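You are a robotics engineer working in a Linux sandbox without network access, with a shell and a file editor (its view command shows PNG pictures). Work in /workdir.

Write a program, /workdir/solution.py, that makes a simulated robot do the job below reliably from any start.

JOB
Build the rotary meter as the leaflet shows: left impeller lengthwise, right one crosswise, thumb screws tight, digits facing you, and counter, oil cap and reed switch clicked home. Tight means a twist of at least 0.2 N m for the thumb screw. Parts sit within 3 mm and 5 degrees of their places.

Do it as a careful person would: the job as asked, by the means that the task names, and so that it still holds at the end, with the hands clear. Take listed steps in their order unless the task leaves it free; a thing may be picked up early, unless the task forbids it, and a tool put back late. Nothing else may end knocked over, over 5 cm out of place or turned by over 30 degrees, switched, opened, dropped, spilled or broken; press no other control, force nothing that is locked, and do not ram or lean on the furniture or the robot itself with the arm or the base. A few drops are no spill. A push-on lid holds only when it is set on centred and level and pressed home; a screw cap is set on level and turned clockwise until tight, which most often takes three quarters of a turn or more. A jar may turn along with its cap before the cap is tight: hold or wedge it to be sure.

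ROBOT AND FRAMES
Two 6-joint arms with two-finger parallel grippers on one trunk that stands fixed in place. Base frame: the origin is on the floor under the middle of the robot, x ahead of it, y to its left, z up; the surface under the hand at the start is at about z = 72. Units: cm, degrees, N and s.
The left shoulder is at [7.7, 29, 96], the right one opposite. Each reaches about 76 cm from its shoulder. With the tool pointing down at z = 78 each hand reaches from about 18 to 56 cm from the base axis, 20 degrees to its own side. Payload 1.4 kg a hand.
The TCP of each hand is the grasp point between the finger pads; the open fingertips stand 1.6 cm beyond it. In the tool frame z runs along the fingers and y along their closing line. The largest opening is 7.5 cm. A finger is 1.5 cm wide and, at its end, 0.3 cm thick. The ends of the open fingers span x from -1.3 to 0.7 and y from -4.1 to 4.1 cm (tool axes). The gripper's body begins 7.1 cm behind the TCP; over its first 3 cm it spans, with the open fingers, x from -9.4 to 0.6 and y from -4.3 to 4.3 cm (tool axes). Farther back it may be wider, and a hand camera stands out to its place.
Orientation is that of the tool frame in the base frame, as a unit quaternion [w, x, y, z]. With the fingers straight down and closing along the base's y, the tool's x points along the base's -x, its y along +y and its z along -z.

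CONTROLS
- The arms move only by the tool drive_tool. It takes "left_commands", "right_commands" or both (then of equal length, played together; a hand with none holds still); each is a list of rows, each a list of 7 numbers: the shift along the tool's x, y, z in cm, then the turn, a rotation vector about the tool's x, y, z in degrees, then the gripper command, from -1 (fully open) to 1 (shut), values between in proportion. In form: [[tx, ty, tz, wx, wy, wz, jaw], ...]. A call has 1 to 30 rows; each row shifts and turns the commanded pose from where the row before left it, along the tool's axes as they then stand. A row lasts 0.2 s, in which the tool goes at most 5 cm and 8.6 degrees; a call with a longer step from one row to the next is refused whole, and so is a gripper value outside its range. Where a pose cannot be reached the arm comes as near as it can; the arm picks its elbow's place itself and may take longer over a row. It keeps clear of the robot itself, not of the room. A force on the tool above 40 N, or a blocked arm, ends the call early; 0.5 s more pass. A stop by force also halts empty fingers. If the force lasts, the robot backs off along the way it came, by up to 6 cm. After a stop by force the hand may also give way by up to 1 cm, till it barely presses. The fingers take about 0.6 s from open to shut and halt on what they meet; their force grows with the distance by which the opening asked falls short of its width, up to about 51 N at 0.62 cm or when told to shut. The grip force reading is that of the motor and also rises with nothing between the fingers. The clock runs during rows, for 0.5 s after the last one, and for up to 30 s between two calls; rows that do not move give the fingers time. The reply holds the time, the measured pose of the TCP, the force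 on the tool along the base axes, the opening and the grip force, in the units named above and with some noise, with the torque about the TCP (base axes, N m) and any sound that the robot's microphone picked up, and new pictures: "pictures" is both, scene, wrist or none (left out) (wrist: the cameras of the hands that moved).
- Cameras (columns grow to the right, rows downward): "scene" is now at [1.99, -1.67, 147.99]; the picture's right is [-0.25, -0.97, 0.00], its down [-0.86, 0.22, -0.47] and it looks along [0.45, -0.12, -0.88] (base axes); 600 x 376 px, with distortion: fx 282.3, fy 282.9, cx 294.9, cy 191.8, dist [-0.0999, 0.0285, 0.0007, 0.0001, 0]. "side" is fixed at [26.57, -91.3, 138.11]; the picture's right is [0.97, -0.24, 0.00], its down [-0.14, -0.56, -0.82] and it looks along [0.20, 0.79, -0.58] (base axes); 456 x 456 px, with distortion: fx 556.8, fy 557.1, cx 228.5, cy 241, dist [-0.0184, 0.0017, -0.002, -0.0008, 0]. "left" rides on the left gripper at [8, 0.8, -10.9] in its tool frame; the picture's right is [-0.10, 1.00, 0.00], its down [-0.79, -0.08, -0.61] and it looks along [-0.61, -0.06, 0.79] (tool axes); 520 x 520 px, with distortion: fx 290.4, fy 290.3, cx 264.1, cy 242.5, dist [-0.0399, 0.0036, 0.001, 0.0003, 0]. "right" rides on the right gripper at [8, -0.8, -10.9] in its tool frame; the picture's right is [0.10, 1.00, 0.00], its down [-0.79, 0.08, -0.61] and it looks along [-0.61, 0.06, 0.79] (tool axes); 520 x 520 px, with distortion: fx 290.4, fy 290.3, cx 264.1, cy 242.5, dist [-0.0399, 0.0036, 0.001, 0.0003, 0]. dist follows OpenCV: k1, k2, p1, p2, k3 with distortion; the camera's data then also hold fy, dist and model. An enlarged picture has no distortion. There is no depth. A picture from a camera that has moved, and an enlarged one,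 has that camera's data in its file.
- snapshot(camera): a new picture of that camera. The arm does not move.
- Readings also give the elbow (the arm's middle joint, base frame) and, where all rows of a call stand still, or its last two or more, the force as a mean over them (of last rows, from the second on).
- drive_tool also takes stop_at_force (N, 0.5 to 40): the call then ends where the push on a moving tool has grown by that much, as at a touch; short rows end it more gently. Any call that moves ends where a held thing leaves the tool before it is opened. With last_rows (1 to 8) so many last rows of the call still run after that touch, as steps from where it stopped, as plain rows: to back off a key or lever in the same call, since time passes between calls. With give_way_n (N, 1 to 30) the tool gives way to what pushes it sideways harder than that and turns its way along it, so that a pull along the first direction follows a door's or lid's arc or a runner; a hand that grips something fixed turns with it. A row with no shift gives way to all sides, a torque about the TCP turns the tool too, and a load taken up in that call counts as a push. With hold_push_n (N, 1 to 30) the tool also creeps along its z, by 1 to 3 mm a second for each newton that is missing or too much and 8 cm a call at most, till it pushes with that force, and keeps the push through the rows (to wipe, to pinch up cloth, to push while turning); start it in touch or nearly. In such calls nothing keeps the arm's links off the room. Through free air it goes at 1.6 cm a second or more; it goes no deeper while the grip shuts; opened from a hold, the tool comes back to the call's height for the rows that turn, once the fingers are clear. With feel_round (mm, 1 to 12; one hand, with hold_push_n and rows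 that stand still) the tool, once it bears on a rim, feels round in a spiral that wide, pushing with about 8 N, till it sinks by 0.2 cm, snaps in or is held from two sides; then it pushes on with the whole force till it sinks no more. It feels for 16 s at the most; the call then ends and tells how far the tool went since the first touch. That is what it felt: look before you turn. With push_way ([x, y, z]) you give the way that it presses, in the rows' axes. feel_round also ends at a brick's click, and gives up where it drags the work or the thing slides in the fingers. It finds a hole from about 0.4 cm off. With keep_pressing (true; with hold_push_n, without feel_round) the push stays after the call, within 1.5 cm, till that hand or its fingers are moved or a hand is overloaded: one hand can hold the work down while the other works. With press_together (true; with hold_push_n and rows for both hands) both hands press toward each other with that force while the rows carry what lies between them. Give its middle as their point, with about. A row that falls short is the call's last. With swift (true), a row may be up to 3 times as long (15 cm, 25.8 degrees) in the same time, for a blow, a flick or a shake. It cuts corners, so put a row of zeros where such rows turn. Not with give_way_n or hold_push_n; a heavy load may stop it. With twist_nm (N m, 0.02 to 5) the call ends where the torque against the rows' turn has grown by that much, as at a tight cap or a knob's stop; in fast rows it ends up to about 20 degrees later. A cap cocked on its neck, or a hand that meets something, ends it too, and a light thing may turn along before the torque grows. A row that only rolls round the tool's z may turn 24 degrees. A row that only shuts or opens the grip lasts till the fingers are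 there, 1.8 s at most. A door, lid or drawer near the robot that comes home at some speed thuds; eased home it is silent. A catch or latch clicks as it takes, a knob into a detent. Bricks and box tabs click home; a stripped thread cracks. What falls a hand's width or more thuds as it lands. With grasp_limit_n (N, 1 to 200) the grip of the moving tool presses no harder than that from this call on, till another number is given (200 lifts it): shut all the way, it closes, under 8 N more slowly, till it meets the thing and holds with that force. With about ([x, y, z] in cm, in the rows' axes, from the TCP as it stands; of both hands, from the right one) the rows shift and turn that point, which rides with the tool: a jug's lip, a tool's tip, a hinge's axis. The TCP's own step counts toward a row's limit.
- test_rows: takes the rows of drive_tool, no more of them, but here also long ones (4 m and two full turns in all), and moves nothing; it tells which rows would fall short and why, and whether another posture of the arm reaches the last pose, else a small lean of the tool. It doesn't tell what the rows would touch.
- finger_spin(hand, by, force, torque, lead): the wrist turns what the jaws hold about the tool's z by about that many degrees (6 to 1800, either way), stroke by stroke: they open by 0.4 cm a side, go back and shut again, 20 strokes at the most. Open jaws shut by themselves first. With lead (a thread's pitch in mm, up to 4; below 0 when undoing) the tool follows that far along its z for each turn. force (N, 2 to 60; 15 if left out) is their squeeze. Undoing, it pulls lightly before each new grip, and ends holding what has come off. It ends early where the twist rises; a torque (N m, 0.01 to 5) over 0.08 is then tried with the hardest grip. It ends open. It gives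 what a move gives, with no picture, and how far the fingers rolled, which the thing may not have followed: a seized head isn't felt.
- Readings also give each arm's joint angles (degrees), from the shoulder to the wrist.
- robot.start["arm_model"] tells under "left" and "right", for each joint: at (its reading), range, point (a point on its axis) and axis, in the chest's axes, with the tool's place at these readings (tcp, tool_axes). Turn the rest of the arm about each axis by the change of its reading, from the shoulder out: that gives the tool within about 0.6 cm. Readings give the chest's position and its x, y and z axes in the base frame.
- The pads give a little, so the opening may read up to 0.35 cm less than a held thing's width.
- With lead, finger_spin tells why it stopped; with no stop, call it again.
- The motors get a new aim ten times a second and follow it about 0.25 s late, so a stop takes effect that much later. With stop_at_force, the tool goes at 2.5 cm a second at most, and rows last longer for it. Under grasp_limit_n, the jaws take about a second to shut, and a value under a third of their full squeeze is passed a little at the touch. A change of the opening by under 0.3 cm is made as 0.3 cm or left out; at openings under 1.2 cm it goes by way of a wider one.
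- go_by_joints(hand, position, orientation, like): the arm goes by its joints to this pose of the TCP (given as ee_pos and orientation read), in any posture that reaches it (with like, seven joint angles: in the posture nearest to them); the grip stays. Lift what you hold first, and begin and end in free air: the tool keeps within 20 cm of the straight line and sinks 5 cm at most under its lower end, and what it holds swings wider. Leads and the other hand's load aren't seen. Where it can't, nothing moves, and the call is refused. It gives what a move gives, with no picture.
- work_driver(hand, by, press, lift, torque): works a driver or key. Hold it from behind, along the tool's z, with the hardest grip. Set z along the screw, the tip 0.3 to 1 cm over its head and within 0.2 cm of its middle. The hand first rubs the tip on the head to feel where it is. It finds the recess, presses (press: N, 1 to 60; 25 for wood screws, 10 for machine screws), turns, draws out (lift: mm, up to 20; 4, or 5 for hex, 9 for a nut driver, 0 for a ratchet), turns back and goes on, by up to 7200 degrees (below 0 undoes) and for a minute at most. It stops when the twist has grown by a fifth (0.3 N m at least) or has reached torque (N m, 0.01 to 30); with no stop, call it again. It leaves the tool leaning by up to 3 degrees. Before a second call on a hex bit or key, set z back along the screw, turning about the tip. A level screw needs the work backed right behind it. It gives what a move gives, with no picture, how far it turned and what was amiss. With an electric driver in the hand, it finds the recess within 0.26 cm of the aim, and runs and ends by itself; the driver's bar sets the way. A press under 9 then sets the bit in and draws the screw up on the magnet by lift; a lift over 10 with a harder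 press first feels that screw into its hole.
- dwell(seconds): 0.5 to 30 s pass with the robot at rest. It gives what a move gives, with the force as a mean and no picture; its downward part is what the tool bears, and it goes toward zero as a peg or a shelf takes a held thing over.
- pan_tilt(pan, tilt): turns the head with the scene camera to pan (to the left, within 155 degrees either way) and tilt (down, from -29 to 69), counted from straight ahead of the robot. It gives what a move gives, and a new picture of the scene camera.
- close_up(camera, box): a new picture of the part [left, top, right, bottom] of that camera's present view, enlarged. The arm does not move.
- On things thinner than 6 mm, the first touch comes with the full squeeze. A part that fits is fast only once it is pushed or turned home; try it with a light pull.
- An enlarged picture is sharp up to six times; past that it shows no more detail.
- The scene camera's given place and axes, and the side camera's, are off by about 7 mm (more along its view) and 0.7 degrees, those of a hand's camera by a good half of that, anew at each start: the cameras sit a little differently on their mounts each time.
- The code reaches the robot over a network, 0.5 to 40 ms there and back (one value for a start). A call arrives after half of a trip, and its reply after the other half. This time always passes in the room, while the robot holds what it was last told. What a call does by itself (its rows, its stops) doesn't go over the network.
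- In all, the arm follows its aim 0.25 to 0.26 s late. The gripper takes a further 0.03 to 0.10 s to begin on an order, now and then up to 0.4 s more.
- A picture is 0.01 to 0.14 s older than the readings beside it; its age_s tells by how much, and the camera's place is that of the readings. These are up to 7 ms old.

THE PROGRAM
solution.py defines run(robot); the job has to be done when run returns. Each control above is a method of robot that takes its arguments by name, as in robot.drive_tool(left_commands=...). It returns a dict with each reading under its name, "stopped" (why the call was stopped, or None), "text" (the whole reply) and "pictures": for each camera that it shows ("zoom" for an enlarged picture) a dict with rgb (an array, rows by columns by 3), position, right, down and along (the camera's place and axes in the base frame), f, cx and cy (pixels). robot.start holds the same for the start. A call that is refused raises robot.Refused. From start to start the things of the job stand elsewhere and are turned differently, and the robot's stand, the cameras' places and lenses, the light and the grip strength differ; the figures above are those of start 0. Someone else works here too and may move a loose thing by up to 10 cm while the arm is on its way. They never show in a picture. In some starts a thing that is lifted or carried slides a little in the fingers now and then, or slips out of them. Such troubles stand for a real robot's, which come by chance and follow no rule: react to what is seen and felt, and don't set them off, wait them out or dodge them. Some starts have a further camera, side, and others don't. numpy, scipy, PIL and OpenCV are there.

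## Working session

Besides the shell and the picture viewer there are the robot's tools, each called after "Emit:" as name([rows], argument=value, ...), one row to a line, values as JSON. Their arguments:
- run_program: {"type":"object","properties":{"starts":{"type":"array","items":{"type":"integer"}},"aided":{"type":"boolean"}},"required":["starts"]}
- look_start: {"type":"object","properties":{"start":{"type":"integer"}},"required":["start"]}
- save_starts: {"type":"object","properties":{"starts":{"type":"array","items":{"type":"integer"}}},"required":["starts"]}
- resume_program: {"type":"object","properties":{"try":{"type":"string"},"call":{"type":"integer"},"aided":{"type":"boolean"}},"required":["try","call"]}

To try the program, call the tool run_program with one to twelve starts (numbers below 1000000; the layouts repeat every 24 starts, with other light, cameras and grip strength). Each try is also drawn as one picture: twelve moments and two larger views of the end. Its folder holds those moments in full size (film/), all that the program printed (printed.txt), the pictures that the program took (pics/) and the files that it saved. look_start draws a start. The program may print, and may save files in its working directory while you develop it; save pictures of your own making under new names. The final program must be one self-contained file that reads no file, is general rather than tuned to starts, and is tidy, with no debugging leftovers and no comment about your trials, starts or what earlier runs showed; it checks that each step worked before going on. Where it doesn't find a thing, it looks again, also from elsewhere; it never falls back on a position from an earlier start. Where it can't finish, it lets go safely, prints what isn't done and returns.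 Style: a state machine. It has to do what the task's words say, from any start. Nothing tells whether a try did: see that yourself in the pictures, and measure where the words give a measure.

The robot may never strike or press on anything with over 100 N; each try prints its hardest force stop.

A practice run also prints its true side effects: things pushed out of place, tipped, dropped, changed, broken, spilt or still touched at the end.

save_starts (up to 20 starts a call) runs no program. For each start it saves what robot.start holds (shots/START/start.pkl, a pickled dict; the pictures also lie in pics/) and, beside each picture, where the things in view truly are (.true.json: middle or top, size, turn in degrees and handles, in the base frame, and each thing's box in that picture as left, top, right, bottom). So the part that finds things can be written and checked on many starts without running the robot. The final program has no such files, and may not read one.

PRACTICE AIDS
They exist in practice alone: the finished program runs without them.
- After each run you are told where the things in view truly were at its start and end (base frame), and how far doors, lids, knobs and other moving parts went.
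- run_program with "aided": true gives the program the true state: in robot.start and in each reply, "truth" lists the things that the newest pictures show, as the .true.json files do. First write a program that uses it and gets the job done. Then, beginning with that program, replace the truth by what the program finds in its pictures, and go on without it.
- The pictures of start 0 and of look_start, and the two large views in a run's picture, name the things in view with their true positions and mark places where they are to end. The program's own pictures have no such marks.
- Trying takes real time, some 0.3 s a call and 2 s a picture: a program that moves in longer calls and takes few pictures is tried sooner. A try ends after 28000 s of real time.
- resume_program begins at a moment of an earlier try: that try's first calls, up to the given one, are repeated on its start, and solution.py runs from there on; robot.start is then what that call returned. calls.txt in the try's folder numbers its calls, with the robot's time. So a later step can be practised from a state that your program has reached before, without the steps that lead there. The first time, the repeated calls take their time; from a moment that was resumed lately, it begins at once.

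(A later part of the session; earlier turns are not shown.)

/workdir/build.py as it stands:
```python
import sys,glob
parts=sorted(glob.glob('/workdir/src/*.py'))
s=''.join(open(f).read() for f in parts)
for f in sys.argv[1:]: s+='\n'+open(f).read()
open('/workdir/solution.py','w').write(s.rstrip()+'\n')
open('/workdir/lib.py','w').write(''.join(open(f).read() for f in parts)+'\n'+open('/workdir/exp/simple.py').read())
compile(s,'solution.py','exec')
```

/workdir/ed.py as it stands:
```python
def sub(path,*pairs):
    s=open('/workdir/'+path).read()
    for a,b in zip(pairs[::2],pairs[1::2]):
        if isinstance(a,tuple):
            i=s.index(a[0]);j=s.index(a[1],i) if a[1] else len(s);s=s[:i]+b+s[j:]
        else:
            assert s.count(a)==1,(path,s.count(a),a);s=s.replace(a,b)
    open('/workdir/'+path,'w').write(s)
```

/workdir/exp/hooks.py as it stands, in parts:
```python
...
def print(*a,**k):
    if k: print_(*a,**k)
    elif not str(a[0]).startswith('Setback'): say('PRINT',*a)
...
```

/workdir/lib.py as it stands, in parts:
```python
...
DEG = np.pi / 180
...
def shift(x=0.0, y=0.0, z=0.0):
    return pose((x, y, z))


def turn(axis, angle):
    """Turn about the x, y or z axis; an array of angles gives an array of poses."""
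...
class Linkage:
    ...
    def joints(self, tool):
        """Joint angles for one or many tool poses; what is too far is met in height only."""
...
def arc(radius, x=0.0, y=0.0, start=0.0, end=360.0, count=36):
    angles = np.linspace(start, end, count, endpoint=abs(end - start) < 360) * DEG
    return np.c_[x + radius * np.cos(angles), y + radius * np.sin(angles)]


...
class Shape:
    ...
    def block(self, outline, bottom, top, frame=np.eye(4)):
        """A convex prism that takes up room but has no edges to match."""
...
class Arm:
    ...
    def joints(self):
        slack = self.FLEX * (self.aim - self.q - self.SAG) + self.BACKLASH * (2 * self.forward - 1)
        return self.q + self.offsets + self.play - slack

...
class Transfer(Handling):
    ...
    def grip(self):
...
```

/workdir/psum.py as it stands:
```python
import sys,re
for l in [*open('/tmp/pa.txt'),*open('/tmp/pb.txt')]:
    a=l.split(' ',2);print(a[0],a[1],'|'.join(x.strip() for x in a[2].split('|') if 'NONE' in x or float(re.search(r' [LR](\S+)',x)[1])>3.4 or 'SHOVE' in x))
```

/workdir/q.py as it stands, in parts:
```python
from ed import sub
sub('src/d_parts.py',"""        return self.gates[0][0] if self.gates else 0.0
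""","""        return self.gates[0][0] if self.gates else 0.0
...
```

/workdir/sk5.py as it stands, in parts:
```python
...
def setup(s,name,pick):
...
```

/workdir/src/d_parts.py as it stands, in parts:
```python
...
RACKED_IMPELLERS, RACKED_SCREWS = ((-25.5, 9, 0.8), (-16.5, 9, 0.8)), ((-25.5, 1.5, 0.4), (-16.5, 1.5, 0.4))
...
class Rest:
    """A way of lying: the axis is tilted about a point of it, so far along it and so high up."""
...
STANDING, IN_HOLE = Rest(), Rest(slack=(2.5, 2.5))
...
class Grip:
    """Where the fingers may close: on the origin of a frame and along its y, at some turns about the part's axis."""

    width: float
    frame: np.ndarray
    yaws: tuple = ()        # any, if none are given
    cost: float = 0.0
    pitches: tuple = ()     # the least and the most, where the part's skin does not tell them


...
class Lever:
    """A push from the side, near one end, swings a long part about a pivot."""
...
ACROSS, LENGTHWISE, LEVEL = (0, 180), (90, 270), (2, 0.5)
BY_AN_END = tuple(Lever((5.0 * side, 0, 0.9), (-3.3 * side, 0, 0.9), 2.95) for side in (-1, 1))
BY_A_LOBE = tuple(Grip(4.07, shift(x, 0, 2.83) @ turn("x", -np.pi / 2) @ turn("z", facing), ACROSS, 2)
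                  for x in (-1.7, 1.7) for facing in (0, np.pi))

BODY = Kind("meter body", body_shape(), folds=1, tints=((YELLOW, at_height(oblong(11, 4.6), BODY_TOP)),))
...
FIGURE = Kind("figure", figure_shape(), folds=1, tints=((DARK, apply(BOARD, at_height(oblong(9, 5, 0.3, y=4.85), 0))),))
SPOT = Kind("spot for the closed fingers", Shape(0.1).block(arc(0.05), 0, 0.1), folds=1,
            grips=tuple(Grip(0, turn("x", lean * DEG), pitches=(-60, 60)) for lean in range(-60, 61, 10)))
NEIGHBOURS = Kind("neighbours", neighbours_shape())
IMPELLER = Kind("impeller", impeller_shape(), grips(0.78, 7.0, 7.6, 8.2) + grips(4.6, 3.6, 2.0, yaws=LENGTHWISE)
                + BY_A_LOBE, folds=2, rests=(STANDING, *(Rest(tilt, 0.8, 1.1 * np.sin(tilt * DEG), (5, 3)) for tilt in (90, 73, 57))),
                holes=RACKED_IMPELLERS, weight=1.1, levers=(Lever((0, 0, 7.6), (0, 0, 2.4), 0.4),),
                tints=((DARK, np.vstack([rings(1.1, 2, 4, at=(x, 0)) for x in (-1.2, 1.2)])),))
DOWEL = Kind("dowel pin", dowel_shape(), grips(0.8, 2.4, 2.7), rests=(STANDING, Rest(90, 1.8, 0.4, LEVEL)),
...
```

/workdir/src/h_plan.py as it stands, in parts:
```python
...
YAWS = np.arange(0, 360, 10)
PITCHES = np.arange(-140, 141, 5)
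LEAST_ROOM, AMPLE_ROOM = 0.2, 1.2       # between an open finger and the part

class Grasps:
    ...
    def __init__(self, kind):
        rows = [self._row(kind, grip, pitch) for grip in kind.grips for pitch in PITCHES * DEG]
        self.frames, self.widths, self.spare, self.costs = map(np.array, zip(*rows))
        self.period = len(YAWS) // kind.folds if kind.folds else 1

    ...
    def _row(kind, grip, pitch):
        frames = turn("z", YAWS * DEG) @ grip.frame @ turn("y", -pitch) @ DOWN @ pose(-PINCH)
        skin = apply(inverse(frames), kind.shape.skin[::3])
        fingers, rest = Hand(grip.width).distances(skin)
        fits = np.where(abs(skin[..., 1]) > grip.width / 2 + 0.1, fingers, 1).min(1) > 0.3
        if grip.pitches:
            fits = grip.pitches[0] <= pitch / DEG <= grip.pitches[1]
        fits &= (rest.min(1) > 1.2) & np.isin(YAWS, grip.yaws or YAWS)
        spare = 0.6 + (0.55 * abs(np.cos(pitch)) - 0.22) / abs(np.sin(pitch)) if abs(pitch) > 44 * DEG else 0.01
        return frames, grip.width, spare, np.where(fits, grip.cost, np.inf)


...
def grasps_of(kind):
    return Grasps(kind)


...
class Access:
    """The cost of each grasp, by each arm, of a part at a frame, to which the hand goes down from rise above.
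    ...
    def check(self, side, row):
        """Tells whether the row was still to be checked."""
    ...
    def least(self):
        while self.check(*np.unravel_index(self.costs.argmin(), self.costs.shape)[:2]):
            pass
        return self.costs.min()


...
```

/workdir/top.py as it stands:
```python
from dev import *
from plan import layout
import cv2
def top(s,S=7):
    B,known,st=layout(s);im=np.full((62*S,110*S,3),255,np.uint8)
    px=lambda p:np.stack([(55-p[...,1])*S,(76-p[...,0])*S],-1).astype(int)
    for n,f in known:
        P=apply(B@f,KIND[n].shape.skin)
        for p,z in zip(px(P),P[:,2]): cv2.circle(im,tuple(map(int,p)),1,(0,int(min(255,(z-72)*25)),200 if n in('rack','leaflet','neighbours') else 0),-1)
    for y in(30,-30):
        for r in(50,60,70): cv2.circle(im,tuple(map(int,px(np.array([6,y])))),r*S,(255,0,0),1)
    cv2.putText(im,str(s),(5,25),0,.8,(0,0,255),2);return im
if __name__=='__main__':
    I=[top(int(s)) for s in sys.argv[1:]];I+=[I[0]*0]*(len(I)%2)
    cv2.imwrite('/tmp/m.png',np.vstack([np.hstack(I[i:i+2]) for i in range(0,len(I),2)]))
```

```bash
cd /workdir && cat src/g_arm.py src/i_scene.py
```

```text
# ---------------------------------------------------------------------------
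# Driving an arm whose soft joints trail their aims by a band of friction
# ---------------------------------------------------------------------------

class Mishap(Exception):
    """A step did not work as it should."""


class Stopped(Mishap):
    """A move ended early."""


def eased(count):
    """Shares of a way, from just after 0 to 1, with a soft start and end."""
    return (1 - np.cos(np.linspace(0, np.pi, int(count) + 2)[1:])) / 2


def between(start, end, shares):
    gap = gap_between(start, end)
    return np.array([pose(start[:3, 3] + share * gap[:3], nudge(share * gap)[:3, :3] @ start[:3, :3])
                     for share in shares])


class Arm:
    """q holds the joints as the motors read them; joints and pose are where they are believed to be."""

    HALF_BAND = np.array([0.5, 1.97, 0.85, 1.11, 1.25, 0.88]) * DEG
    SAG = np.array([0.0, -0.36, -0.15, -0.18, 0.0, 0.0]) * DEG
    LEARNING = np.array([0.3, 0.25, 0.2, 0.6, 0.6, 0.6])
    USUAL_POSTURE = np.array([0, 33, 104, 43, 0, 0]) * DEG
    USUAL_REACH, BAND_PER_REACH, FLEX = 46.6, 0.016, 0.07
    BACKLASH = np.array([0.06, 0, 0, 0, 0.06, 0.05]) * DEG
    STIFFNESS = np.array([8000, 8000, 8000, 1000, 1000, 1000])       # N cm per radian
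    PLAY = np.diag((np.array([0.1, 0.12, 0.15, 0.2, 0.15, 0.2]) * DEG) ** 2)
    ROW_SHIFT, ROW_TURN, MOST_ROWS = 4.9, 8.4 * DEG, 30

    def __init__(self, robot, side, belief):
        self.robot, self.side, self.belief = robot, side, belief
        self.linkage = Linkage(robot.start, side)
        self.reply = robot.start
        self.q = self.aim = self._read_joints()
        self.parking = np.array([-70 * self.linkage.mirror, -18, 110, 70, 0, 0]) * DEG
        self.forward = np.zeros(6, int)     # the way that each joint went last
        self.learned = np.zeros((2, 6))     # what each joint lags beyond the usual, backward and forward
        self.jaw = -1.0
        self.held = None
        self.adrift = True                  # the commanded pose may differ from the aim
        self.heard_click = False
        self.offsets, self.play = np.zeros(6), np.zeros(6)
        ways = np.linalg.inv(self.linkage.jacobian(self.USUAL_POSTURE))
        self.offset_slot = belief.add(ways @ doubt(0.4, 3) @ ways.T + 9 * self.PLAY, self.offsets.__iadd__)
        self.play_slot = belief.add(self.PLAY, self.play.__iadd__)
        mount = inverse(self.linkage.tool(self.q)) @ stated_camera(robot.start["pictures"][side])
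        self.camera = Camera(robot, side, belief, mount, doubt((0.35, 0.35, 0.45), 0.4), self)
        self.fingers = Thing(belief, Kind("fingers", fingers_shape(WIDEST)))
        self.fingers.put(np.eye(4), doubt(0.01, 0.05), self)

    def reading(self, name):
        return self.reply[f"{self.side}_{name}"]

    def _read_joints(self):
        """The joint readings, refined by the finer reading of the tool's position."""
        q = self.linkage.from_reading(self.reading("joint angles"))
        rows = self.linkage.jacobian(q)[:3]
        miss = self.reading("ee_pos") - self.linkage.tool(q)[:3, 3]
        return q + rows.T @ np.linalg.solve(rows @ rows.T + 400 * np.eye(3), miss)

    @property
    def width(self):
        return self.reading("width")

    @property
    def joints(self):
        slack = self.FLEX * (self.aim - self.q - self.SAG) + self.BACKLASH * (2 * self.forward - 1)
        return self.q + self.offsets + self.play - slack

    @property
    def pose(self):
        return self.linkage.tool(self.joints)

    def jacobian(self):
        rows = np.zeros((6, len(self.belief.covariance)))
        rows[:, self.offset_slot] = rows[:, self.play_slot] = self.linkage.jacobian(
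            self.joints, inverse(self.pose)[:3, 3])
        return rows

    def margin(self, tools):
        """How far the joints can turn, from some tool poses, till they end or the hand meets the robot."""
        q, hand = self.linkage.joints(tools), Hand(WIDEST, self.linkage.mirror)
        read = self.linkage.tool(q - self.offsets)
        deck = length(np.maximum(apply(read, np.vstack([hand.tips, hand.corners]))[..., ::2] - DECK_EDGE, 0))
        room = np.minimum(deck.min(1) - 2, length(apply(read, hand.camera[:3, 3]) - self.linkage.base) - 10)
        return np.min([self.linkage.margin(q), self.linkage.margin(q - self.offsets) + 2 * DEG, room / 10], 0)

    def _half_band(self, q):
        reach = length(self.linkage.frames(q)[4][:2, 3] - self.linkage.base[:2])
        return self.HALF_BAND * [1, 1 + self.BAND_PER_REACH * (reach - self.USUAL_REACH), 1, 1, 1, 1]

    def _strain(self, q, point, forces):
        """By how much the aims must lead the joints for a point of the tool to exert a force."""
        return forces @ self.linkage.jacobian(q, point)[:3] / self.STIFFNESS

    def _sag(self, q):
        return self.SAG + self._strain(q, PINCH, UP * (self.held.kind.weight if self.held else 0))

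    def note(self, reply):
        self.reply, before = reply, self.q
        self.q = self._read_joints()
        kept = np.exp(-np.sqrt(max(abs(self.q - before).max() - 0.1 * DEG, 0) / (40 * DEG)))
        self.belief.reset(self.play_slot, self.PLAY, kept)
        self.play *= kept
        self.learned *= np.sqrt(kept)
        self.fingers.shape = fingers_shape(self.width)
        self.heard_click |= bool(re.search("heard:.*(snap|click)", reply["text"]))

    def send(self, aims, **options):
        """Commands a row of joint aims."""
        aims = np.clip(aims, self.linkage.LOW - self.linkage.BEYOND, self.linkage.HIGH + self.linkage.BEYOND)
        places = [self.linkage.tool(self.aim)]
        for goal in self.linkage.tool(aims):
            gap = gap_between(places[-1], goal)
            parts = 1 + int(max(length(gap[:3]) / self.ROW_SHIFT, length(gap[3:]) / self.ROW_TURN))
            places.extend(between(places[-1], goal, np.arange(1, parts + 1) / parts))
        steps = [step_of(inverse(a) @ b) for a, b in zip(places, places[1:])]
        rows = [np.r_[step[:3], step[3:] / DEG, self.jaw].tolist() for step in steps]
        for first in range(0, len(rows), self.MOST_ROWS):
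            commands = {f"{self.side}_commands": rows[first:first + self.MOST_ROWS]}
            self.note(self.robot.drive_tool(**commands, **options))
            if self.reply["stopped"] or "out of reach" in self.reply["text"]:
                self.aim, self.adrift = self.q, True
                raise Stopped(f"the {self.side} arm was stopped: {self.reply['stopped'] or 'out of reach'}")
        self.aim = aims[-1]

    def anchor(self):
        """Makes sure of the commanded pose; where that is refused, a little farther out and up."""
        for away in (0, 2, 5):
            tool = shift(away, 0, away) @ self.linkage.tool(self.q + self._sag(self.q))
            aim = np.clip(self.linkage.joints(tool), self.linkage.LOW, self.linkage.HIGH)
            tool = self.linkage.tool(aim)
            quaternion = np.roll(Rotation.from_matrix(tool[:3, :3]).as_quat(), 1).tolist()
            with contextlib.suppress(self.robot.Refused):
                self.note(self.robot.go_by_joints(hand=self.side, position=tool[:3, 3].tolist(), orientation=quaternion,
                                                  like=list(self.reading("joint angles"))))
                self.aim, self.adrift = aim, False
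                return

    def follow(self, path, rest=2, free=True, **options):
        """Takes the joints along a path, each led by its lag.

        In free air the lags are then learned anew and taken off, so that no joint creeps on.
        """
        if self.adrift:
            self.anchor()
        start, reached, aim, aims = self.q, self.joints, self.aim, []
        joints, asked = np.arange(6), np.zeros(6, bool)
        for goal in path:
            moves = abs(goal - reached) > 0.06 * DEG
            self.forward = np.where(moves, goal > reached, self.forward)
            way, sag = 2 * self.forward - 1, self._sag(goal)
            lag = sag + way * self._half_band(goal) + self.learned[self.forward, joints]
            aim = np.where(moves, goal - self.offsets - self.play + lag + way * self.BACKLASH, aim)
            reached, asked = np.where(moves, goal, reached), asked | moves
            aims.append(aim)
        meant = np.where(asked, aim - lag, start)
        self.send(aims + [aim] * rest + [meant + sag] * free, **options)
        if free and rest:
            gains = self.LEARNING * asked * np.where(abs(meant - start) < 8 * DEG, 1, 0.3)
            self.learned[self.forward, joints] += gains * np.clip(meant - self.q, -0.6 * DEG, 0.6 * DEG)
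            self.learned = np.clip(self.learned, -0.7 * DEG, 0.7 * DEG)

    def ease(self, *goals, pace=0.9, **options):
        """Makes a short move through some joint positions, at so many degrees a row."""
        stops = [self.joints, *goals]
        self.follow([a + share * (b - a) for a, b in zip(stops, stops[1:])
                     for share in eased(1 + abs(b - a).max() / (pace * DEG))], **options)

    def press(self, force, point, shake=0.0):
        """Pushes down with a point of the tool, with so many newtons; shake pushes round sideways too."""
        angles = np.linspace(0, 4 * np.pi, 16)
        shares = np.r_[0.2, 0.4, 0.6, 0.8, np.ones(len(angles) * bool(shake) + 3)]
        forces = -force * np.outer(shares, UP)
        if shake:
            forces[4:-3, :2] = shake * np.c_[np.cos(angles), np.sin(angles)]
        strain, band = self._strain(self.joints, point, forces), self._half_band(self.q)
        self.send(self.q + self._sag(self.q) + strain + band * np.tanh(strain / (0.5 * band)))

    def relax(self):
        slack = self.q + self._sag(self.q)
        self.send(np.linspace(self.aim, slack, 3 + int(abs(slack - self.aim).max() / (1.5 * DEG)))[1:])

    def open_to(self, width):
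        """Sets the opening that the next rows will ask for."""
        self.jaw = float(1 - 2 * np.clip(width / WIDEST, 0, 1))

    def work_fingers(self, width, **options):
        self.open_to(width)
        self.send([self.q + self._sag(self.q)] * 5, **options)


class Descent:
    """Short moves of a point of the tool along the plumb line over its goal.

    Swing and elbow break loose with a jerk. They are set once, and the rest is left to the shoulder and
    the wrist. goal is a function that gives the tool's pose at the goal, as it is believed at the time.
    For empty fingers of which one overhangs the other, the line leans with them.
    """

    def __init__(self, arm, goal, point, roll=False):
        self.arm, self.goal, self.point = arm, goal, point
        self.fine = [1, 3, 4, 5] if roll else [1, 3, 4]
        across = goal()[:3, 1] * (not arm.held)
        self.way = (UP - across[2] * across) / (1 - across[2] ** 2)

    def _miss(self, q, height=0.0):
        return gap_between(self.arm.linkage.tool(q) @ pose(self.point),
                           pose(height * self.way) @ self.goal() @ pose(self.point))

    def _solve(self, q, height, used):
        q = np.array(q)
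        weights = np.r_[1, 1, 1, np.multiply((1, 1, 2), 5 in used)]
        for _ in range(4):
            rows = weights[:, None] * self.arm.linkage.jacobian(q, self.point)[:, used]
            q[used] += np.linalg.lstsq(rows, weights * self._miss(q, height), rcond=None)[0]
        return q

    @property
    def height(self):
        return -self._miss(self.arm.joints)[2]

    def ideal(self, height, level=0.0):
        """Joints at a height, with swing and elbow as they should be at a level."""
        return self._solve(self.arm.linkage.joints(pose(level * self.way) @ self.goal()), height, self.fine)

    def plumb(self, height):
        """Joints at a height, with swing and elbow as they are."""
        return self._solve(self.arm.joints, height, self.fine)

    def dipped(self, height):
        """Joints at a height that is reached by the shoulder alone."""
        return self._solve(self.arm.joints, height, [1])

    def square(self, height, level, degrees):
        """Sets swing and elbow, at a height, so that the tool will be turned right at a level."""
        for _ in range(3):
            miss = self._miss(self.plumb(level))[3:] / DEG
            if length(miss[:2]) < degrees and abs(miss[2]) < 4 * degrees:
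                break
            self.arm.ease(self.ideal(height, level))

    def line_up(self, level, above, look, tolerance, *via):
        """Goes so far above a level that the shoulder alone will take the point down onto the line there."""
        start = self._solve(self.plumb(level), level + above, [1])
        self.arm.ease(*via, start)
        if not 0.2 * above < self.height - level < above + 0.5:
            self.arm.ease(start)
        for count in range(3):
            look()
            if not self.trim(level, tolerance * (1 + 0.3 * count), 5 - count):
                break

    def trim(self, level, tolerance, tries):
        """Corrects the lining up by the wrist. Tells whether that was needed."""
        for count in range(tries):
            wanted, now = self.plumb(level), self.arm.joints
            if length(self._miss(self.dipped(level), level)[:3]) < tolerance and abs(wanted[5] - now[5]) < 0.6 * DEG:
                return count > 0
            wanted[1] = now[1]
            self.arm.follow([wanted])
        return True


# ---------------------------------------------------------------------------
# The scene: finding things, keeping track of them, and moving among them
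# ---------------------------------------------------------------------------

BENCH = Patch((-1, 2, 0), (38, 25))
LARGEST_FIRST = (COVER, PLATE, COUNTER, IMPELLER, GEAR, BEARING, MAGNET, CAP, REED, SCREW, DOWEL)


class Scene:
    """Everything on the table is kept in the frame of the meter's body."""

    LEAST_MATCH, MOST_SURPRISE, SURE_SCORE = 0.4, 7.0, 4.0

    def __init__(self, robot):
        self.belief = Belief()
        self.arms = [Arm(robot, side, self.belief) for side in ("left", "right")]
        self.head = Head(robot, self.belief)
        self.meter, self.rack, self.neighbours, self.leaflet = (
            Thing(self.belief, kind) for kind in (BODY, RACK, NEIGHBOURS, LEAFLET))
        self.parts = [Thing(self.belief, place.kind) for place in LEAFLET_STEPS if not place.thread]
        self.calibrated = []
        self.mistaken = []      # kinds and frames that a closer look did not bear out
        self.shunned = []       # tool poses at which something has failed

    def things(self, *left_out):
        every = (self.meter, self.rack, self.neighbours, self.leaflet, *self.parts)
        return [thing for thing in every if thing.found and thing not in left_out]

    def missing(self, kind):
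        return [part for part in self.parts if part.kind is kind and not part.found]

    def landmarks(self):
        """The large pieces of the meter that show from above: body and plate, and later cover and counter."""
        pieces = [self.meter, *(part for part in self.parts if part.built and part.kind.folds == 1)]
        return pieces[2:] or pieces

    def pose_of(self, place):
        """A place goes along with the piece that has its hole or pin."""
        for part in self.parts:
            if place.host and part.built is place.host:
                return part.pose @ inverse(place.host.frame) @ place.frame
        return self.meter.pose @ place.frame

    def clutter(self, *left_out):
        things = self.things(*left_out, *(arm.held for arm in self.arms))
        skins = [apply(thing.pose, thing.shape.skin) for thing in things]
        return Clutter(np.vstack([np.zeros((0, 3)), *skins]), self.shunned)

    # Looking at what is known

    def _screens(self, camera, *left_out):
        view = inverse(camera.pose)
        return [(thing.shape, view @ thing.pose) for thing in self.things() + [arm.fingers for arm in self.arms]
                if thing not in left_out]

    def _fit(self, camera, picture, thing, prior):
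        expected = inverse(camera.pose) @ thing.pose
        screens = screens_before(thing.shape, expected, self._screens(camera, thing))
        return Fit(picture, thing.shape, expected, prior, screens, thing.kind.spins)

    def match(self, camera, picture, thing, slack=None):
        """Learns from how a thing shows in a picture; slack is by how much it may have moved unnoticed."""
        rows = thing.jacobian_from(camera)
        sight = thing.shape.middle - apply(inverse(thing.pose), camera.pose[:3, 3])
        prior = rows @ self.belief.covariance @ rows.T + doubt(0.012, 0.15)
        prior[:3, :3] += np.outer(sight, sight) * (0.003 + 0.01 / thing.shape.radius) ** 2
        fit = self._fit(camera, picture, thing, prior)
        if slack is not None:
            wide = self._fit(camera, picture, thing, prior + slack)
            if wide.match > self.LEAST_MATCH and wide.merit > fit.merit + 0.06:
                thing.loosen(slack)
                fit, prior = wide, prior + slack
        if fit.match < self.LEAST_MATCH or fit.surprise > self.MOST_SURPRISE:
            return False
        self.belief.learn(rows, prior, step_of(inverse(fit.expected) @ fit.frame), fit.information)
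        return True

    def look_at(self, arm, thing, margin=0.6, slack=None):
        return self.match(arm.camera, arm.camera.picture_of(thing.corners, margin), thing, slack)

    def look_at_meter(self, camera, margin=0.6):
        """Tells whether the meter shows where it should."""
        landmarks = self.landmarks()
        picture = camera.picture_of(np.vstack([thing.corners for thing in landmarks]), margin)
        return any([self.match(camera, picture, thing) for thing in landmarks])

    # Finding what is not

    def forget(self, part):
        part.found = False
        self.mistaken.append((part.kind, part.frame))

    def find_meter(self):
        for aside in (None, 0, -35, 35):
            if aside is not None:
                self.head.turn_to(np.array([50, aside, TABLE]))
            if self._spot_meter():
                return True
        return False

    def _spot_meter(self):
        camera = self.head.camera
        picture = Picture(camera.enlarged(camera.size / 2, 1.8))
        table = Patch((48, 0, TABLE), (28, 60), yaws=range(-170, 0, 10))
        for find in Search(picture, inverse(camera.pose), BODY).finds(table)[:3]:
            self.meter.put(find.frame, doubt((1, 1, 0.1), (0.05, 0.05, 2)))
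            self.head.turn_to(self.meter.middle)
            if self.look_at_meter(camera, 3):
                for fixture in (self.rack, self.neighbours):
                    fixture.put(np.eye(4), doubt(0.02, 0.02), self.meter)
                self.meter.found = self.rack.found = self.neighbours.found = True
                break
        return self.meter.found

    def survey(self):
        """Looks for all loose things anew, with the head's camera."""
        for arm in self.arms:
            self.park(arm)
        for part in self.parts:
            part.found = bool(part.built)
        camera = self.head.camera
        picture = camera.mosaic_of(apply(self.meter.pose, BENCH.corners), 5)
        self.match(camera, picture, self.meter)
        behind = Patch((12, 20, 0), (18, 12), yaws=range(-20, 21, 10))
        for find in Search(picture, inverse(camera.pose) @ self.meter.pose, FIGURE).finds(behind)[:1]:
            self.leaflet.put(find.frame, doubt(0.3, 1), self.meter)
            self.leaflet.found = True
        self._search(camera, picture, LARGEST_FIRST, BENCH)

    def seek(self, kind):
        """Looks for the missing parts of a kind: where they were, from the head, and then all over by hand."""
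        for part in self.missing(kind):
            self.search_by_hand(kind, apply(part.frame, kind.shape.middle))
        if self.missing(kind):
            self.survey()
        for spot in ((-4, 7), (4, 7), (0, -11), *itertools.product((-23, 23), (11, -11))):
            if self.missing(kind):
                self.search_by_hand(kind, spot)
        return not self.missing(kind)

    def look_again(self, part):
        """Finds a part anew from near by; where that fails, it is taken to lie as it was seen."""
        part.found = part.doubtful = False
        try:
            self.search_by_hand(part.kind, apply(part.frame, part.shape.middle), 3)
        finally:
            part.found = True

    def search_by_hand(self, kind, spot, reach=13):
        """Looks for a kind of part round a spot, with the camera of the hand that sees it best."""
        patch = Patch((*spot[:2], 0), (reach, reach))
        arm = self._face(self.arms, apply(self.meter.pose, patch.middle), range(-90, 91, 30), WIDEST)
        if arm:
            picture = arm.camera.mosaic_of(apply(self.meter.pose, patch.corners), 1.85)
            for thing in self.landmarks():
                self.match(arm.camera, picture, thing)
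            self._search(arm.camera, picture, [kind], patch)

    def _search(self, camera, picture, kinds, area):
        """Takes the sure finds at once, and the weaker ones where nothing else has claimed the room."""
        view = inverse(camera.pose) @ self.meter.pose
        weaker = []
        for kind in kinds:
            holes = [[Patch(hole, (0.7, 0.7), (IN_HOLE,))] for hole in kind.holes]
            levels = [Patch(level.middle, level.reach, kind.rests) for level in (area, *self._ledges())]
            for patches in itertools.takewhile(lambda _: self.missing(kind), [*holes, levels]):
                search = Search(picture, view, kind, self._screens(camera))
                allowed = functools.partial(self._has_room, kind, area=area)
                for find in best_first(find for patch in patches if area.holds(patch.middle, patch.reach)
                                       for find in search.finds(patch, allowed)):
                    if find.score > self.SURE_SCORE or find.rest is IN_HOLE:
                        self._take_in(camera, kind, find)
                    else:
                        weaker.append((kind, find))
        for kind, find in sorted(weaker, key=lambda pair: -pair[1].score):
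            self._take_in(camera, kind, find)

    def _ledges(self):
        """The top of the rack, and that of the meter as far as it is built."""
        top = {BODY: BODY_TOP, PLATE: PLATE_TOP}.get(self.landmarks()[-1].kind, COVER_TOP)
        return Patch((*RACK.shape.middle[:2], RACK_TOP), (8, 9.5)), Patch((0, 0, top), (6.5, 3))

    def _has_room(self, kind, find, area=BENCH):
        middle = apply(find.frame, kind.shape.middle)
        if not area.holds(middle, 1):
            return False
        if any(kind is other and length(apply(frame, kind.shape.middle) - middle) < 0.7 and find.score < self.SURE_SCORE
               for other, frame in self.mistaken):
            return False
        core = apply(self.meter.pose @ find.frame, kind.shape.core)
        if core[:, 0].min() < DECK_FRONT + 4:
            return False
        return not any(thing.shape.contains(apply(inverse(thing.pose), core)).mean() > 0.04
                       for thing in self.things(self.rack if find.rest is IN_HOLE else None)
                       if length(thing.middle - core.mean(0)) < thing.shape.radius + 2 * kind.shape.radius)

    def _take_in(self, camera, kind, find):
        if self.missing(kind) and self._has_room(kind, find):
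            part = min(self.missing(kind), key=lambda part: length((part.frame - find.frame)[:3, 3]))
            part.put(find.frame, find.rest.covariance(0.4, 4), self.meter)
            part.found, part.doubtful = True, find.rest.lying and camera is self.head.camera

    # Moving among them

    def travel(self, arm, joints, **options):
        arm.follow(self.clutter().route(arm, joints), **options)

    def park(self, arm):
        if abs(arm.joints - arm.parking).max() > 8 * DEG:
            self.travel(arm, arm.parking, rest=0)

    def make_way_for(self, arm):
        for other in self.arms:
            if other is not arm:
                self.park(other)

    def calibrate(self, arm):
        """Learns, from two views of the meter, how an arm and its camera differ from their readings."""
        if arm not in self.calibrated:
            views = (self._face([arm], self.meter.middle, [yaw], 4) and self._take_bearings(arm)
                     for yaw in (-40, 40, 0, 20, -20))
            if len(list(itertools.islice(filter(None, views), 2))) < 2:
                raise Mishap(f"the {arm.side} hand's camera does not see the meter")
            self.calibrated.append(arm)

    def _take_bearings(self, arm):
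        tips = apply(arm.pose, arm.fingers.shape.edges[:, 0])
        self.match(arm.camera, arm.camera.picture_of(tips, 0.5), arm.fingers)
        return self.look_at_meter(arm.camera, 3)

    def _face(self, arms, target, yaws, opening):
        """Brings a hand to where its camera sees a point past the fingertips. Gives that arm, if there is one."""
        clutter, offers = self.clutter(), []
        views = np.array(list(itertools.product((15, 19, 24, 30), range(-5, 50, 5), yaws)))
        for arm in arms:
            away = target - arm.linkage.base
            facing = pose(target) @ turn("z", np.arctan2(away[1], away[0]))
            tools = np.array([facing @ turn("y", -pitch * DEG) @ turn("z", yaw * DEG) @ DOWN @ shift(z=-distance)
                              for distance, pitch, yaw in views])
            costs = abs(views - (15, 15, 0)) @ (0.1, 0.01, 0.01) + length(away) / 100
            costs += clutter.blockage(apply(tools, arm.camera.frame[:3, 3]), target)
            good = (arm.margin(tools) > 5 * DEG) & (np.minimum(*clutter.clearances(tools, Hand(WIDEST))) > 5)
            offers += [(cost, arm, tool) for cost, tool in zip(costs[good], tools[good])]
        if not offers:
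            return None
        _, arm, tool = min(offers, key=lambda offer: offer[0])
        self.make_way_for(arm)
        arm.open_to(opening)
        self.travel(arm, arm.linkage.joints(tool))
        return arm
```

```bash
cd /workdir && python3 build.py && (time ./py sk5.py) 2>&1 | tail -30; ./py top.py 1 3
```

```text
== 1 [65.85  1.97 72.98]
stub 0 left 0.16 [  0.1 137.  -98.5  -0.    0. ] [ 0.16 -0.02  0.27  0.19  0.13] [-30.  86.  27.  28.  30. -43.]
stub 0 right 0.47 [ -0.4 136.1  94.   -0.   -0. ] [0.55 0.04 0.52 0.47 0.16] [28. 83. 33. 17. -3.  9.]
stub 10 left 0.40 [  0.2 134.7 -96.5   6.9   7.4] [0.82 0.01 0.44 0.4  0.26] [-29.  81.  37.  21.  23. -33.]
stub 10 right 0.53 [ -0.8 136.3 -85.4   0.6 -10. ] [0.56 0.06 0.4  0.53 0.29] [29. 83. 33. 17. -4.  0.]
== 3 [63.89 -4.59 73.09]
shaft 0 right -0.08 [ -0.8 -70.8 105.3   0.    0. ] [ 0.67 -0.   -0.04  0.15  0.23] [ 18.  78.  35.  45.  14. -72.]
shaft 10 right 0.26 [ -0.9 -68.3  98.7   4.   -5.7] [0.26 0.   0.14 0.36 0.12] [ 18.  81.  29.  49.  17. -76.]
stub 0 left -0.21 [  0.7 113.1 120.3   0.    0. ] [-0.14 -0.05  0.45 -0.21 -0.03] [-33.  87.  24.  31.  -3.  62.]
stub 0 right 0.13 [ -0.2 -61.4 106.9   0.    0. ] [0.55 0.02 0.27 0.21 0.03] [ 21.  80.  33.  39.  21. -68.]
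stub 10 left -0.09 [  0.1 112.  -50.4   7.2   0. ] [ 0.24 -0.04 -0.05 -0.09  0.06] [-34.  85.  29.  28.  -1.  65.]
stub 10 right 0.48 [ -0.3 -61.7 -81.5   8.3  -0. ] [0.56 0.03 0.31 0.52 0.12] [ 22.  80.  34.  38.  20. -64.]
lobe1 0 right 0.91 [-0.3 38.4  0.  -0.  -0. ] [1.72 0.18 0.86 0.91 0.26] [ 23.  75.  45.  22. -14.  19.]
lobe1 10 right 0.97 [-0.7 38.  -0.  -1.2 -3.2] [1.83 0.2  0.93 0.97 0.27] [ 23.  75.  46.  21. -13.  15.]

real	0m10.923s
user	0m10.409s
sys	0m0.512s
```

View /tmp/m.png

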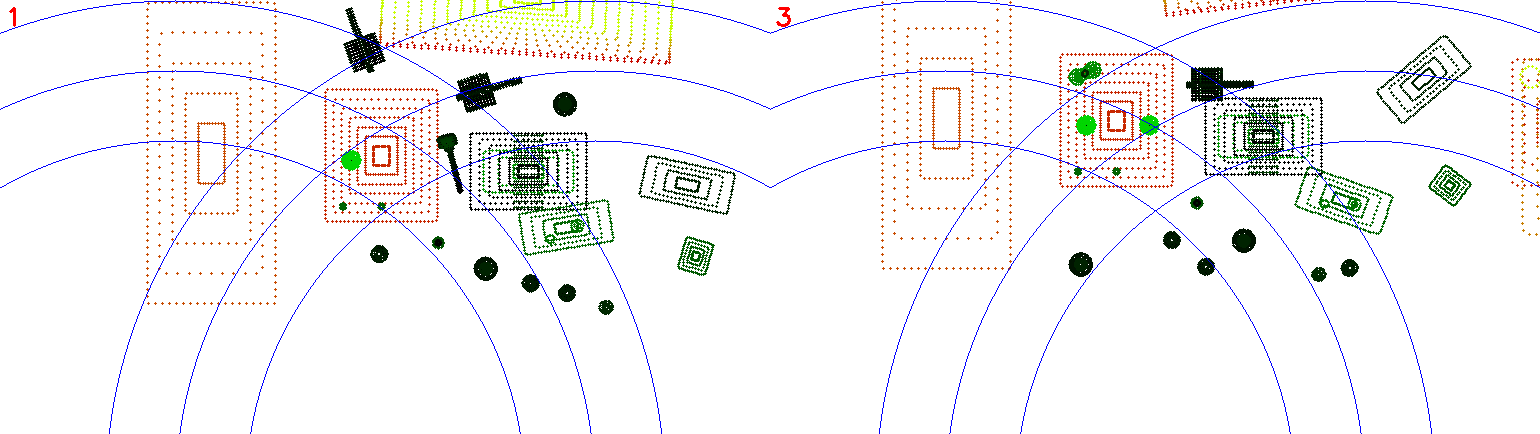

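```bash
cd /workdir && cat > /tmp/e.py <<'EOF'
from ed import sub
sub('src/d_parts.py','''    pitches: tuple = ()     # the least and the most, where the part's skin does not tell them
''','''    pitches: range = range(-140, 141, 5)
''',
'''BY_A_LOBE = tuple(Grip(4.07, shift(x, 0, 2.83) @ turn("x", -np.pi / 2) @ turn("z", facing), ACROSS, 2)
                  for x in (-1.7, 1.7) for facing in (0, np.pi))
''','''BY_A_LOBE = tuple(Grip(4.07, shift(x, 0, 2.83) @ turn("x", -np.pi / 2) @ turn("z", facing), ACROSS, 2, range(-46, 47, 2))
                  for x in (-1.6, 1.6) for facing in (0, np.pi))
BY_THE_STUB = (Grip(0.78, shift(z=-0.17), cost=4, pitches=range(127, 145, 2)),)
''',
'''Shape(0.1).block(arc(0.05), 0, 0.1), folds=1,
            grips=tuple(Grip(0, turn("x", lean * DEG), pitches=(-60, 60))''','''Shape(0.1).block(arc(0.05), 0, 0.05), folds=1,
            grips=tuple(Grip(0, turn("x", lean * DEG), pitches=range(-60, 61, 5))''',
'''                + BY_A_LOBE, folds=2, rests=(STANDING, *(Rest(tilt, 0.8, 1.1 * np.sin(tilt * DEG), (5, 3)) for tilt in (90, 73, 57))),
                holes=RACKED_IMPELLERS, weight=1.1, levers=(Lever((0, 0, 7.6), (0, 0, 2.4), 0.4),),
''','''                + BY_A_LOBE + BY_THE_STUB, folds=2, holes=RACKED_IMPELLERS, weight=1.1,
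                rests=(STANDING, *(Rest(tilt, 0.8, 1.1 * np.sin(tilt * DEG), (5, 3)) for tilt in (90, 73, 57))),
''')
sub('src/h_plan.py','PITCHES = np.arange(-140, 141, 5)\n','',
'self._row(kind, grip, pitch) for grip in kind.grips for pitch in PITCHES * DEG]','self._row(kind, grip, pitch * DEG) for grip in kind.grips for pitch in grip.pitches]',
'''        if grip.pitches:
            fits = grip.pitches[0] <= pitch / DEG <= grip.pitches[1]
''','')
EOF
./py /tmp/e.py && python3 build.py && cat > /tmp/t.py <<'EOF'
from sk5 import *
G=grasps_of(IMPELLER);rows=[(g,p) for g in IMPELLER.grips for p in g.pitches]
for g in IMPELLER.grips[5:]:
    print(g.width,g.frame[:3,3],[p for (h,p),c in zip(rows,G.costs) if h is g and np.isfinite(c).any()])
print(np.isfinite(grasps_of(SPOT).costs).mean())
for s in(1,3):
    arms,cl,B,t=setup(s,'impeller',far);t0=time.time();A=Access(arms,cl,IMPELLER,t.pose,2.5);print(s,A.least(),time.time()-t0)
    for i in range(2):
        for r in range(len(rows)): A.check(i,r)
    for k in np.argsort(A.costs.ravel())[:8]:
        i,r,c=np.unravel_index(k,A.costs.shape);print('  ',i,rows[r][0].width,rows[r][0].frame[:3,3],rows[r][1],c*10,A.costs[i,r,c].round(1),(arms[i].linkage.joints(A.tools[r,c])/DEG).round())
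EOF
./py /tmp/t.py
```

```text
4.07 [-1.6   0.    2.83] [18, 20, 22, 24, 26, 28, 30, 32, 34, 36, 38, 40, 42, 44, 46]
4.07 [-1.6   0.    2.83] [-46, -44, -42, -40, -38, -36, -34, -32, -30, -28, -26, -24, -22, -20, -18, -16, -14, -12, -10, -8, -6, -4, -2, 0, 2, 4, 6, 8, 10, 12, 14, 16, 18, 20, 22, 24, 26, 28, 30, 32]
4.07 [1.6  0.   2.83] [-46, -44, -42, -40, -38, -36, -34, -32, -30, -28, -26, -24, -22, -20, -18, -16, -14, -12, -10, -8, -6, -4, -2, 0, 2, 4, 6, 8, 10, 12, 14, 16, 18, 20, 22, 24, 26, 28, 30, 32]
4.07 [1.6  0.   2.83] [18, 20, 22, 24, 26, 28, 30, 32, 34, 36, 38, 40, 42, 44, 46]
0.78 [ 0.    0.   -0.17] [137, 139, 141, 143]
1.0
1 13.667253245379166 0.04293942451477051
   0 0.78 [0.  0.  7.6] 125 220 13.7 [-15.  90.  32.   1. -10. -58.]
   1 0.78 [ 0.    0.   -0.17] 143 120 inf [  37.  135.   24. -107.  -32. -166.]
   1 0.78 [ 0.    0.   -0.17] 143 130 inf [  39.  133.   24. -103.  -39. -158.]
   1 0.78 [ 0.    0.   -0.17] 143 140 inf [  40.  129.   24.  -96.  -45. -148.]
   1 0.78 [ 0.    0.   -0.17] 143 150 inf [  41.  126.   24.  -88.  -51. -137.]
   1 0.78 [ 0.    0.   -0.17] 143 160 inf [  42.  121.   24.  -76.  -56. -124.]
   1 0.78 [ 0.    0.   -0.17] 143 170 inf [  43.  116.   24.  -62.  -59. -107.]
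   1 0.78 [ 0.    0.   -0.17] 143 180 inf [ 43. 111.  24. -45. -60. -89.]
3 inf 0.5728473663330078
   0 0.78 [0. 0. 7.] -140 0 inf [-21. 110.  24. 131. -71. -94.]
   0 0.78 [0. 0. 7.] -140 10 inf [ -21.  106.   24.  116.  -70. -104.]
   0 0.78 [0. 0. 7.] -140 20 inf [ -21.  102.   24.  103.  -68. -113.]
   0 0.78 [0. 0. 7.] -140 30 inf [ -21.   99.   24.   91.  -65. -119.]
   0 0.78 [0. 0. 7.] -140 40 inf [ -22.   97.   24.   80.  -62. -123.]
   0 0.78 [0. 0. 7.] -140 50 inf [ -22.   95.   24.   70.  -59. -126.]
   0 0.78 [0. 0. 7.] -140 60 inf [ -22.   94.   24.   61.  -55. -127.]
   0 0.78 [0. 0. 7.] -140 70 inf [ -23.   94.   24.   52.  -51. -126.]
```

```bash
cd /workdir && cat > /tmp/e.py <<'EOF'
from ed import sub
sub('src/h_plan.py','''        fits = np.where(abs(skin[..., 1]) > grip.width / 2 + 0.1, fingers, 1).min(1) > 0.3
        fits &= (rest.min(1) > 1.2) & np.isin(YAWS, grip.yaws or YAWS)
''','''        room = np.where(abs(skin[..., 1]) > grip.width / 2 + 0.1, fingers, 1).min(1)
        fits = (room > 0.12) & (rest.min(1) > 1.2) & np.isin(YAWS, grip.yaws or YAWS)
''','np.where(fits, grip.cost, np.inf)','np.where(fits, grip.cost + 30 * np.maximum(0.3 - room, 0), np.inf)')
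EOF
./py /tmp/e.py && python3 build.py && ./py /tmp/t.py | cut -c1-150
```

```text
4.07 [-1.6   0.    2.83] [4, 6, 8, 10, 12, 14, 16, 18, 20, 22, 24, 26, 28, 30, 32, 34, 36, 38, 40, 42, 44, 46]
4.07 [-1.6   0.    2.83] [-46, -44, -42, -40, -38, -36, -34, -32, -30, -28, -26, -24, -22, -20, -18, -16, -14, -12, -10, -8, -6, -4, -2, 0, 2, 4, 6, 8
4.07 [1.6  0.   2.83] [-46, -44, -42, -40, -38, -36, -34, -32, -30, -28, -26, -24, -22, -20, -18, -16, -14, -12, -10, -8, -6, -4, -2, 0, 2, 4, 6, 8, 1
4.07 [1.6  0.   2.83] [4, 6, 8, 10, 12, 14, 16, 18, 20, 22, 24, 26, 28, 30, 32, 34, 36, 38, 40, 42, 44, 46]
0.78 [ 0.    0.   -0.17] [127, 129, 131, 133, 135, 137, 139, 141, 143]
1.0
1 9.698994880396608 0.10150361061096191
   0 0.78 [ 0.    0.   -0.17] 129 250 9.7 [-27.  78.  43.  19.  16. -48.]
   0 0.78 [ 0.    0.   -0.17] 131 250 9.9 [-27.  76.  47.  15.  18. -48.]
   1 0.78 [ 0.    0.   -0.17] 135 280 11.6 [27. 83. 34. 18.  2. 12.]
   1 0.78 [ 0.    0.   -0.17] 137 270 11.8 [29. 82. 36. 15. -7.  7.]
   1 0.78 [ 0.    0.   -0.17] 135 270 12.1 [29. 86. 26. 23. -6.  7.]
   1 0.78 [ 0.    0.   -0.17] 133 290 13.1 [24. 86. 29. 20. 12. 17.]
   0 0.78 [0.  0.  7.6] 125 220 13.7 [-15.  90.  32.   1. -10. -58.]
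   0 0.78 [ 0.    0.   -0.17] 135 260 15.0 [-30.  85.  29.  29.  27. -44.]
3 5.1621466521369666 0.5462121963500977
   1 4.07 [1.6  0.   2.83] 38 0 5.2 [ 23.  76.  44.  23. -14.  19.]
   1 4.07 [1.6  0.   2.83] 40 0 5.6 [ 24.  74.  49.  18. -15.  19.]
   1 4.07 [1.6  0.   2.83] 36 0 6.0 [ 23.  79.  37.  29. -13.  19.]
   1 4.07 [1.6  0.   2.83] 42 0 8.4 [ 24.  72.  54.  13. -15.  18.]
   1 4.07 [1.6  0.   2.83] 34 0 9.3 [ 23.  84.  26.  37. -12.  19.]
   1 0.78 [ 0.    0.   -0.17] 143 120 inf [  30.  135.   24. -212.  -33.   59.]
   1 0.78 [ 0.    0.   -0.17] 143 130 inf [  29.  131.   24. -214.  -31.   64.]
   1 0.78 [ 0.    0.   -0.17] 143 140 inf [  28.  127.   24. -217.  -29.   70.]
```

```bash
cd /workdir && (./py plan.py 0 1 2 3 4 5 6 7 8 9 10 11 >/tmp/pa.txt & ./py plan.py 12 13 14 15 16 17 18 19 20 21 22 23 > /tmp/pb.txt; wait); python3 psum.py; cat sv.py
```

```text
0 32s bea L4.4 p35/35|scr L13.2 p14/28 ->mat
1 35s imp R8.3 p20/19 ->mat|imp R21.5 p46/46 ->mat|scr R11.0 p27/18 ->mat
2 34s imp R8.6 p23/22 ->mat|cov R5.5 p25/25 ->mat|scr L3.7 p30/65
3 19s imp R14.0 p39/38 ->mat|pla R7.9 p40/40 ->mat|cov R5.5 p10/10 ->mat|cou R4.6 p19/19|cap R3.6 p35/35
4 89s pla R3.6 p30/30 SHOVE -29|scr R10.6 p21/18 ->mat
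5 20s 
6 27s bea R3.6 p19/19|scr L10.0 p33/12 ->mat
7 15s 
8 65s pla R3.1 p26/26 SHOVE -59|scr R9.0 p14/23 ->mat|swi R6.8 p23/70
9 23s imp L7.3 p22/65 ->rack|pla L4.2 p40/40|swi L3.5 p50/50
10 68s imp L7.5 p30/30 ->mat|imp L8.7 p40/40 ->mat|swi L14.8 p35/30 ->mat|swi L3.5 p15/75
11 24s bea L10.2 p0/0 ->mat|swi R6.3 p50/50
12 60s pla R6.5 p4/4 ->mat|scr L5.3 p10/27 ->mat|scr L9.0 p19/18 ->mat
13 20s scr L5.5 p19/2 ->mat
14 37s imp L10.3 p34/34 ->mat|scr L9.3 p19/17 ->mat
15 48s pla R6.1 p4/4 ->mat|cov R4.2 p0/0 ->mat|scr L4.5 p26/74|scr L10.7 p24/33 ->mat|swi L4.3 p40/49
16 26s scr R7.7 p11/12 ->mat
17 30s imp L7.6 p24/25 ->mat
18 33s pla R3.1 p30/29 SHOVE 59|pla R3.9 p14/14|bea R5.0 p45/45
19 14s NONE magnet coupling
20 18s scr L10.4 p30/74
21 18s 
22 19s pla R6.1 p24/25 ->mat
23 46s imp L10.6 p13/15 ->mat|imp L5.8 p19/70|pla R5.6 p9/10 ->mat|bea L3.6 p14/14|cap R7.1 p29/29 ->mat
# ./py sv.py RUN_S ... : survey with the current code on logged pictures
from dev import *
import lib
class Fake:
    class Refused(Exception): pass
    def __init__(s,d):
        f=open(d+'/log.pkl','rb');s.L=[]
        try:
            for i in range(30): s.L.append(pickle.load(f))
        except EOFError: pass
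        s.start=s.L[0][3];s.c=collections.Counter();s.truth={}
        for k,v in s.start['pictures'].items(): v['rgb']=np.zeros({'scene':(376,600,3),'side':(456,456,3)}.get(k,(520,520,3)),np.uint8)
        s.F=sorted(glob.glob(d+'/pics/*zoom.png'),key=lambda f:int(f.split('/')[-1].split('_')[0]))
        for l in s.L:
            for t in l[3].get('truth',[]):
                if t['name'] in KIND and not any(o['name']==t['name'] and length(np.subtract(o['centre'],t['centre']))<1 for o in s.truth.values()): s.truth[len(s.truth)]=t
    def __getattr__(s,name):
        def g(**kw):
            L=[l for l in s.L if l[1]==name];r=dict(L[s.c[name]][3])
            if name=='close_up': r['pictures']={'zoom':dict(r['pictures']['zoom'],rgb=cv2.imread(s.F[s.c[name]])[...,::-1])}
            s.c[name]+=1;return r
        return g
def scene_of(run):
    d=glob.glob('/workdir/runs/'+run.replace('_','_start'))[0];r=Fake(d);s=Scene(r);s.park=lambda a:None
    for a in s.arms: a.q=a.aim=a.parking
    s.find_meter();r.B=body_from_truth([t for l in r.L for t in l[3].get('truth',[])])
    i=[l[0] for l in r.L if l[1]=='pan_tilt'][0]+2;n=0
    while i+n<len(r.L) and r.L[i+n][1]=='close_up': n+=1
    s.pic=Picture(stitched([r.close_up()['pictures']['zoom'] for _ in range(n)]));s.head.camera.mosaic_of=lambda *a:s.pic
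    s.true=[(t['name'],apply(inverse(r.B),t['centre']),t['tilt'],t['yaw']-yaw_of(r.B)/DEG) for t in r.truth.values()]
    return s
def test(run):
    s=scene_of(run);sc={};old=s._take_in
    def ti(c,k,f):
        old(c,k,f)
        for p in s.parts:
            if p.found: sc.setdefault(p,f.score)
    s._take_in=ti;t0=time.process_time();s.survey();o=[];used=set()
    for p in s.parts:
        if not p.found: continue
        m=apply(p.frame,p.shape.middle);c=[(length(t[1]-m),i) for i,t in enumerate(s.true) if t[0]==p.kind.name]
        e,i=min(c,default=(9,-1));et=tilt_of(p.frame)/DEG-s.true[i][2];ey=wrap(yaw_of(p.frame)/DEG-s.true[i][3],360) if p.kind.folds==1 else 0
        if e<1.2: used.add(i)
        if e>.6 or abs(et)>5 or abs(ey)>5: o.append('%s %s %.1f %s e%.1f t%d y%d'%('FALSE' if e>1.2 else 'off',p.kind.name,sc[p],m.round(),e,et,ey))
        elif sc[p]<3.5: o.append('weak %s %.1f'%(p.kind.name,sc[p]))
    o+=['MISSED %s %s t%d'%(t[0],t[1].round(1),t[2]) for i,t in enumerate(s.true) if i not in used]
    print(run,'%.0fs'%(time.process_time()-t0),'; '.join(o),flush=True)
if __name__=='__main__':
    for r in sys.argv[1:]: test(r)
```

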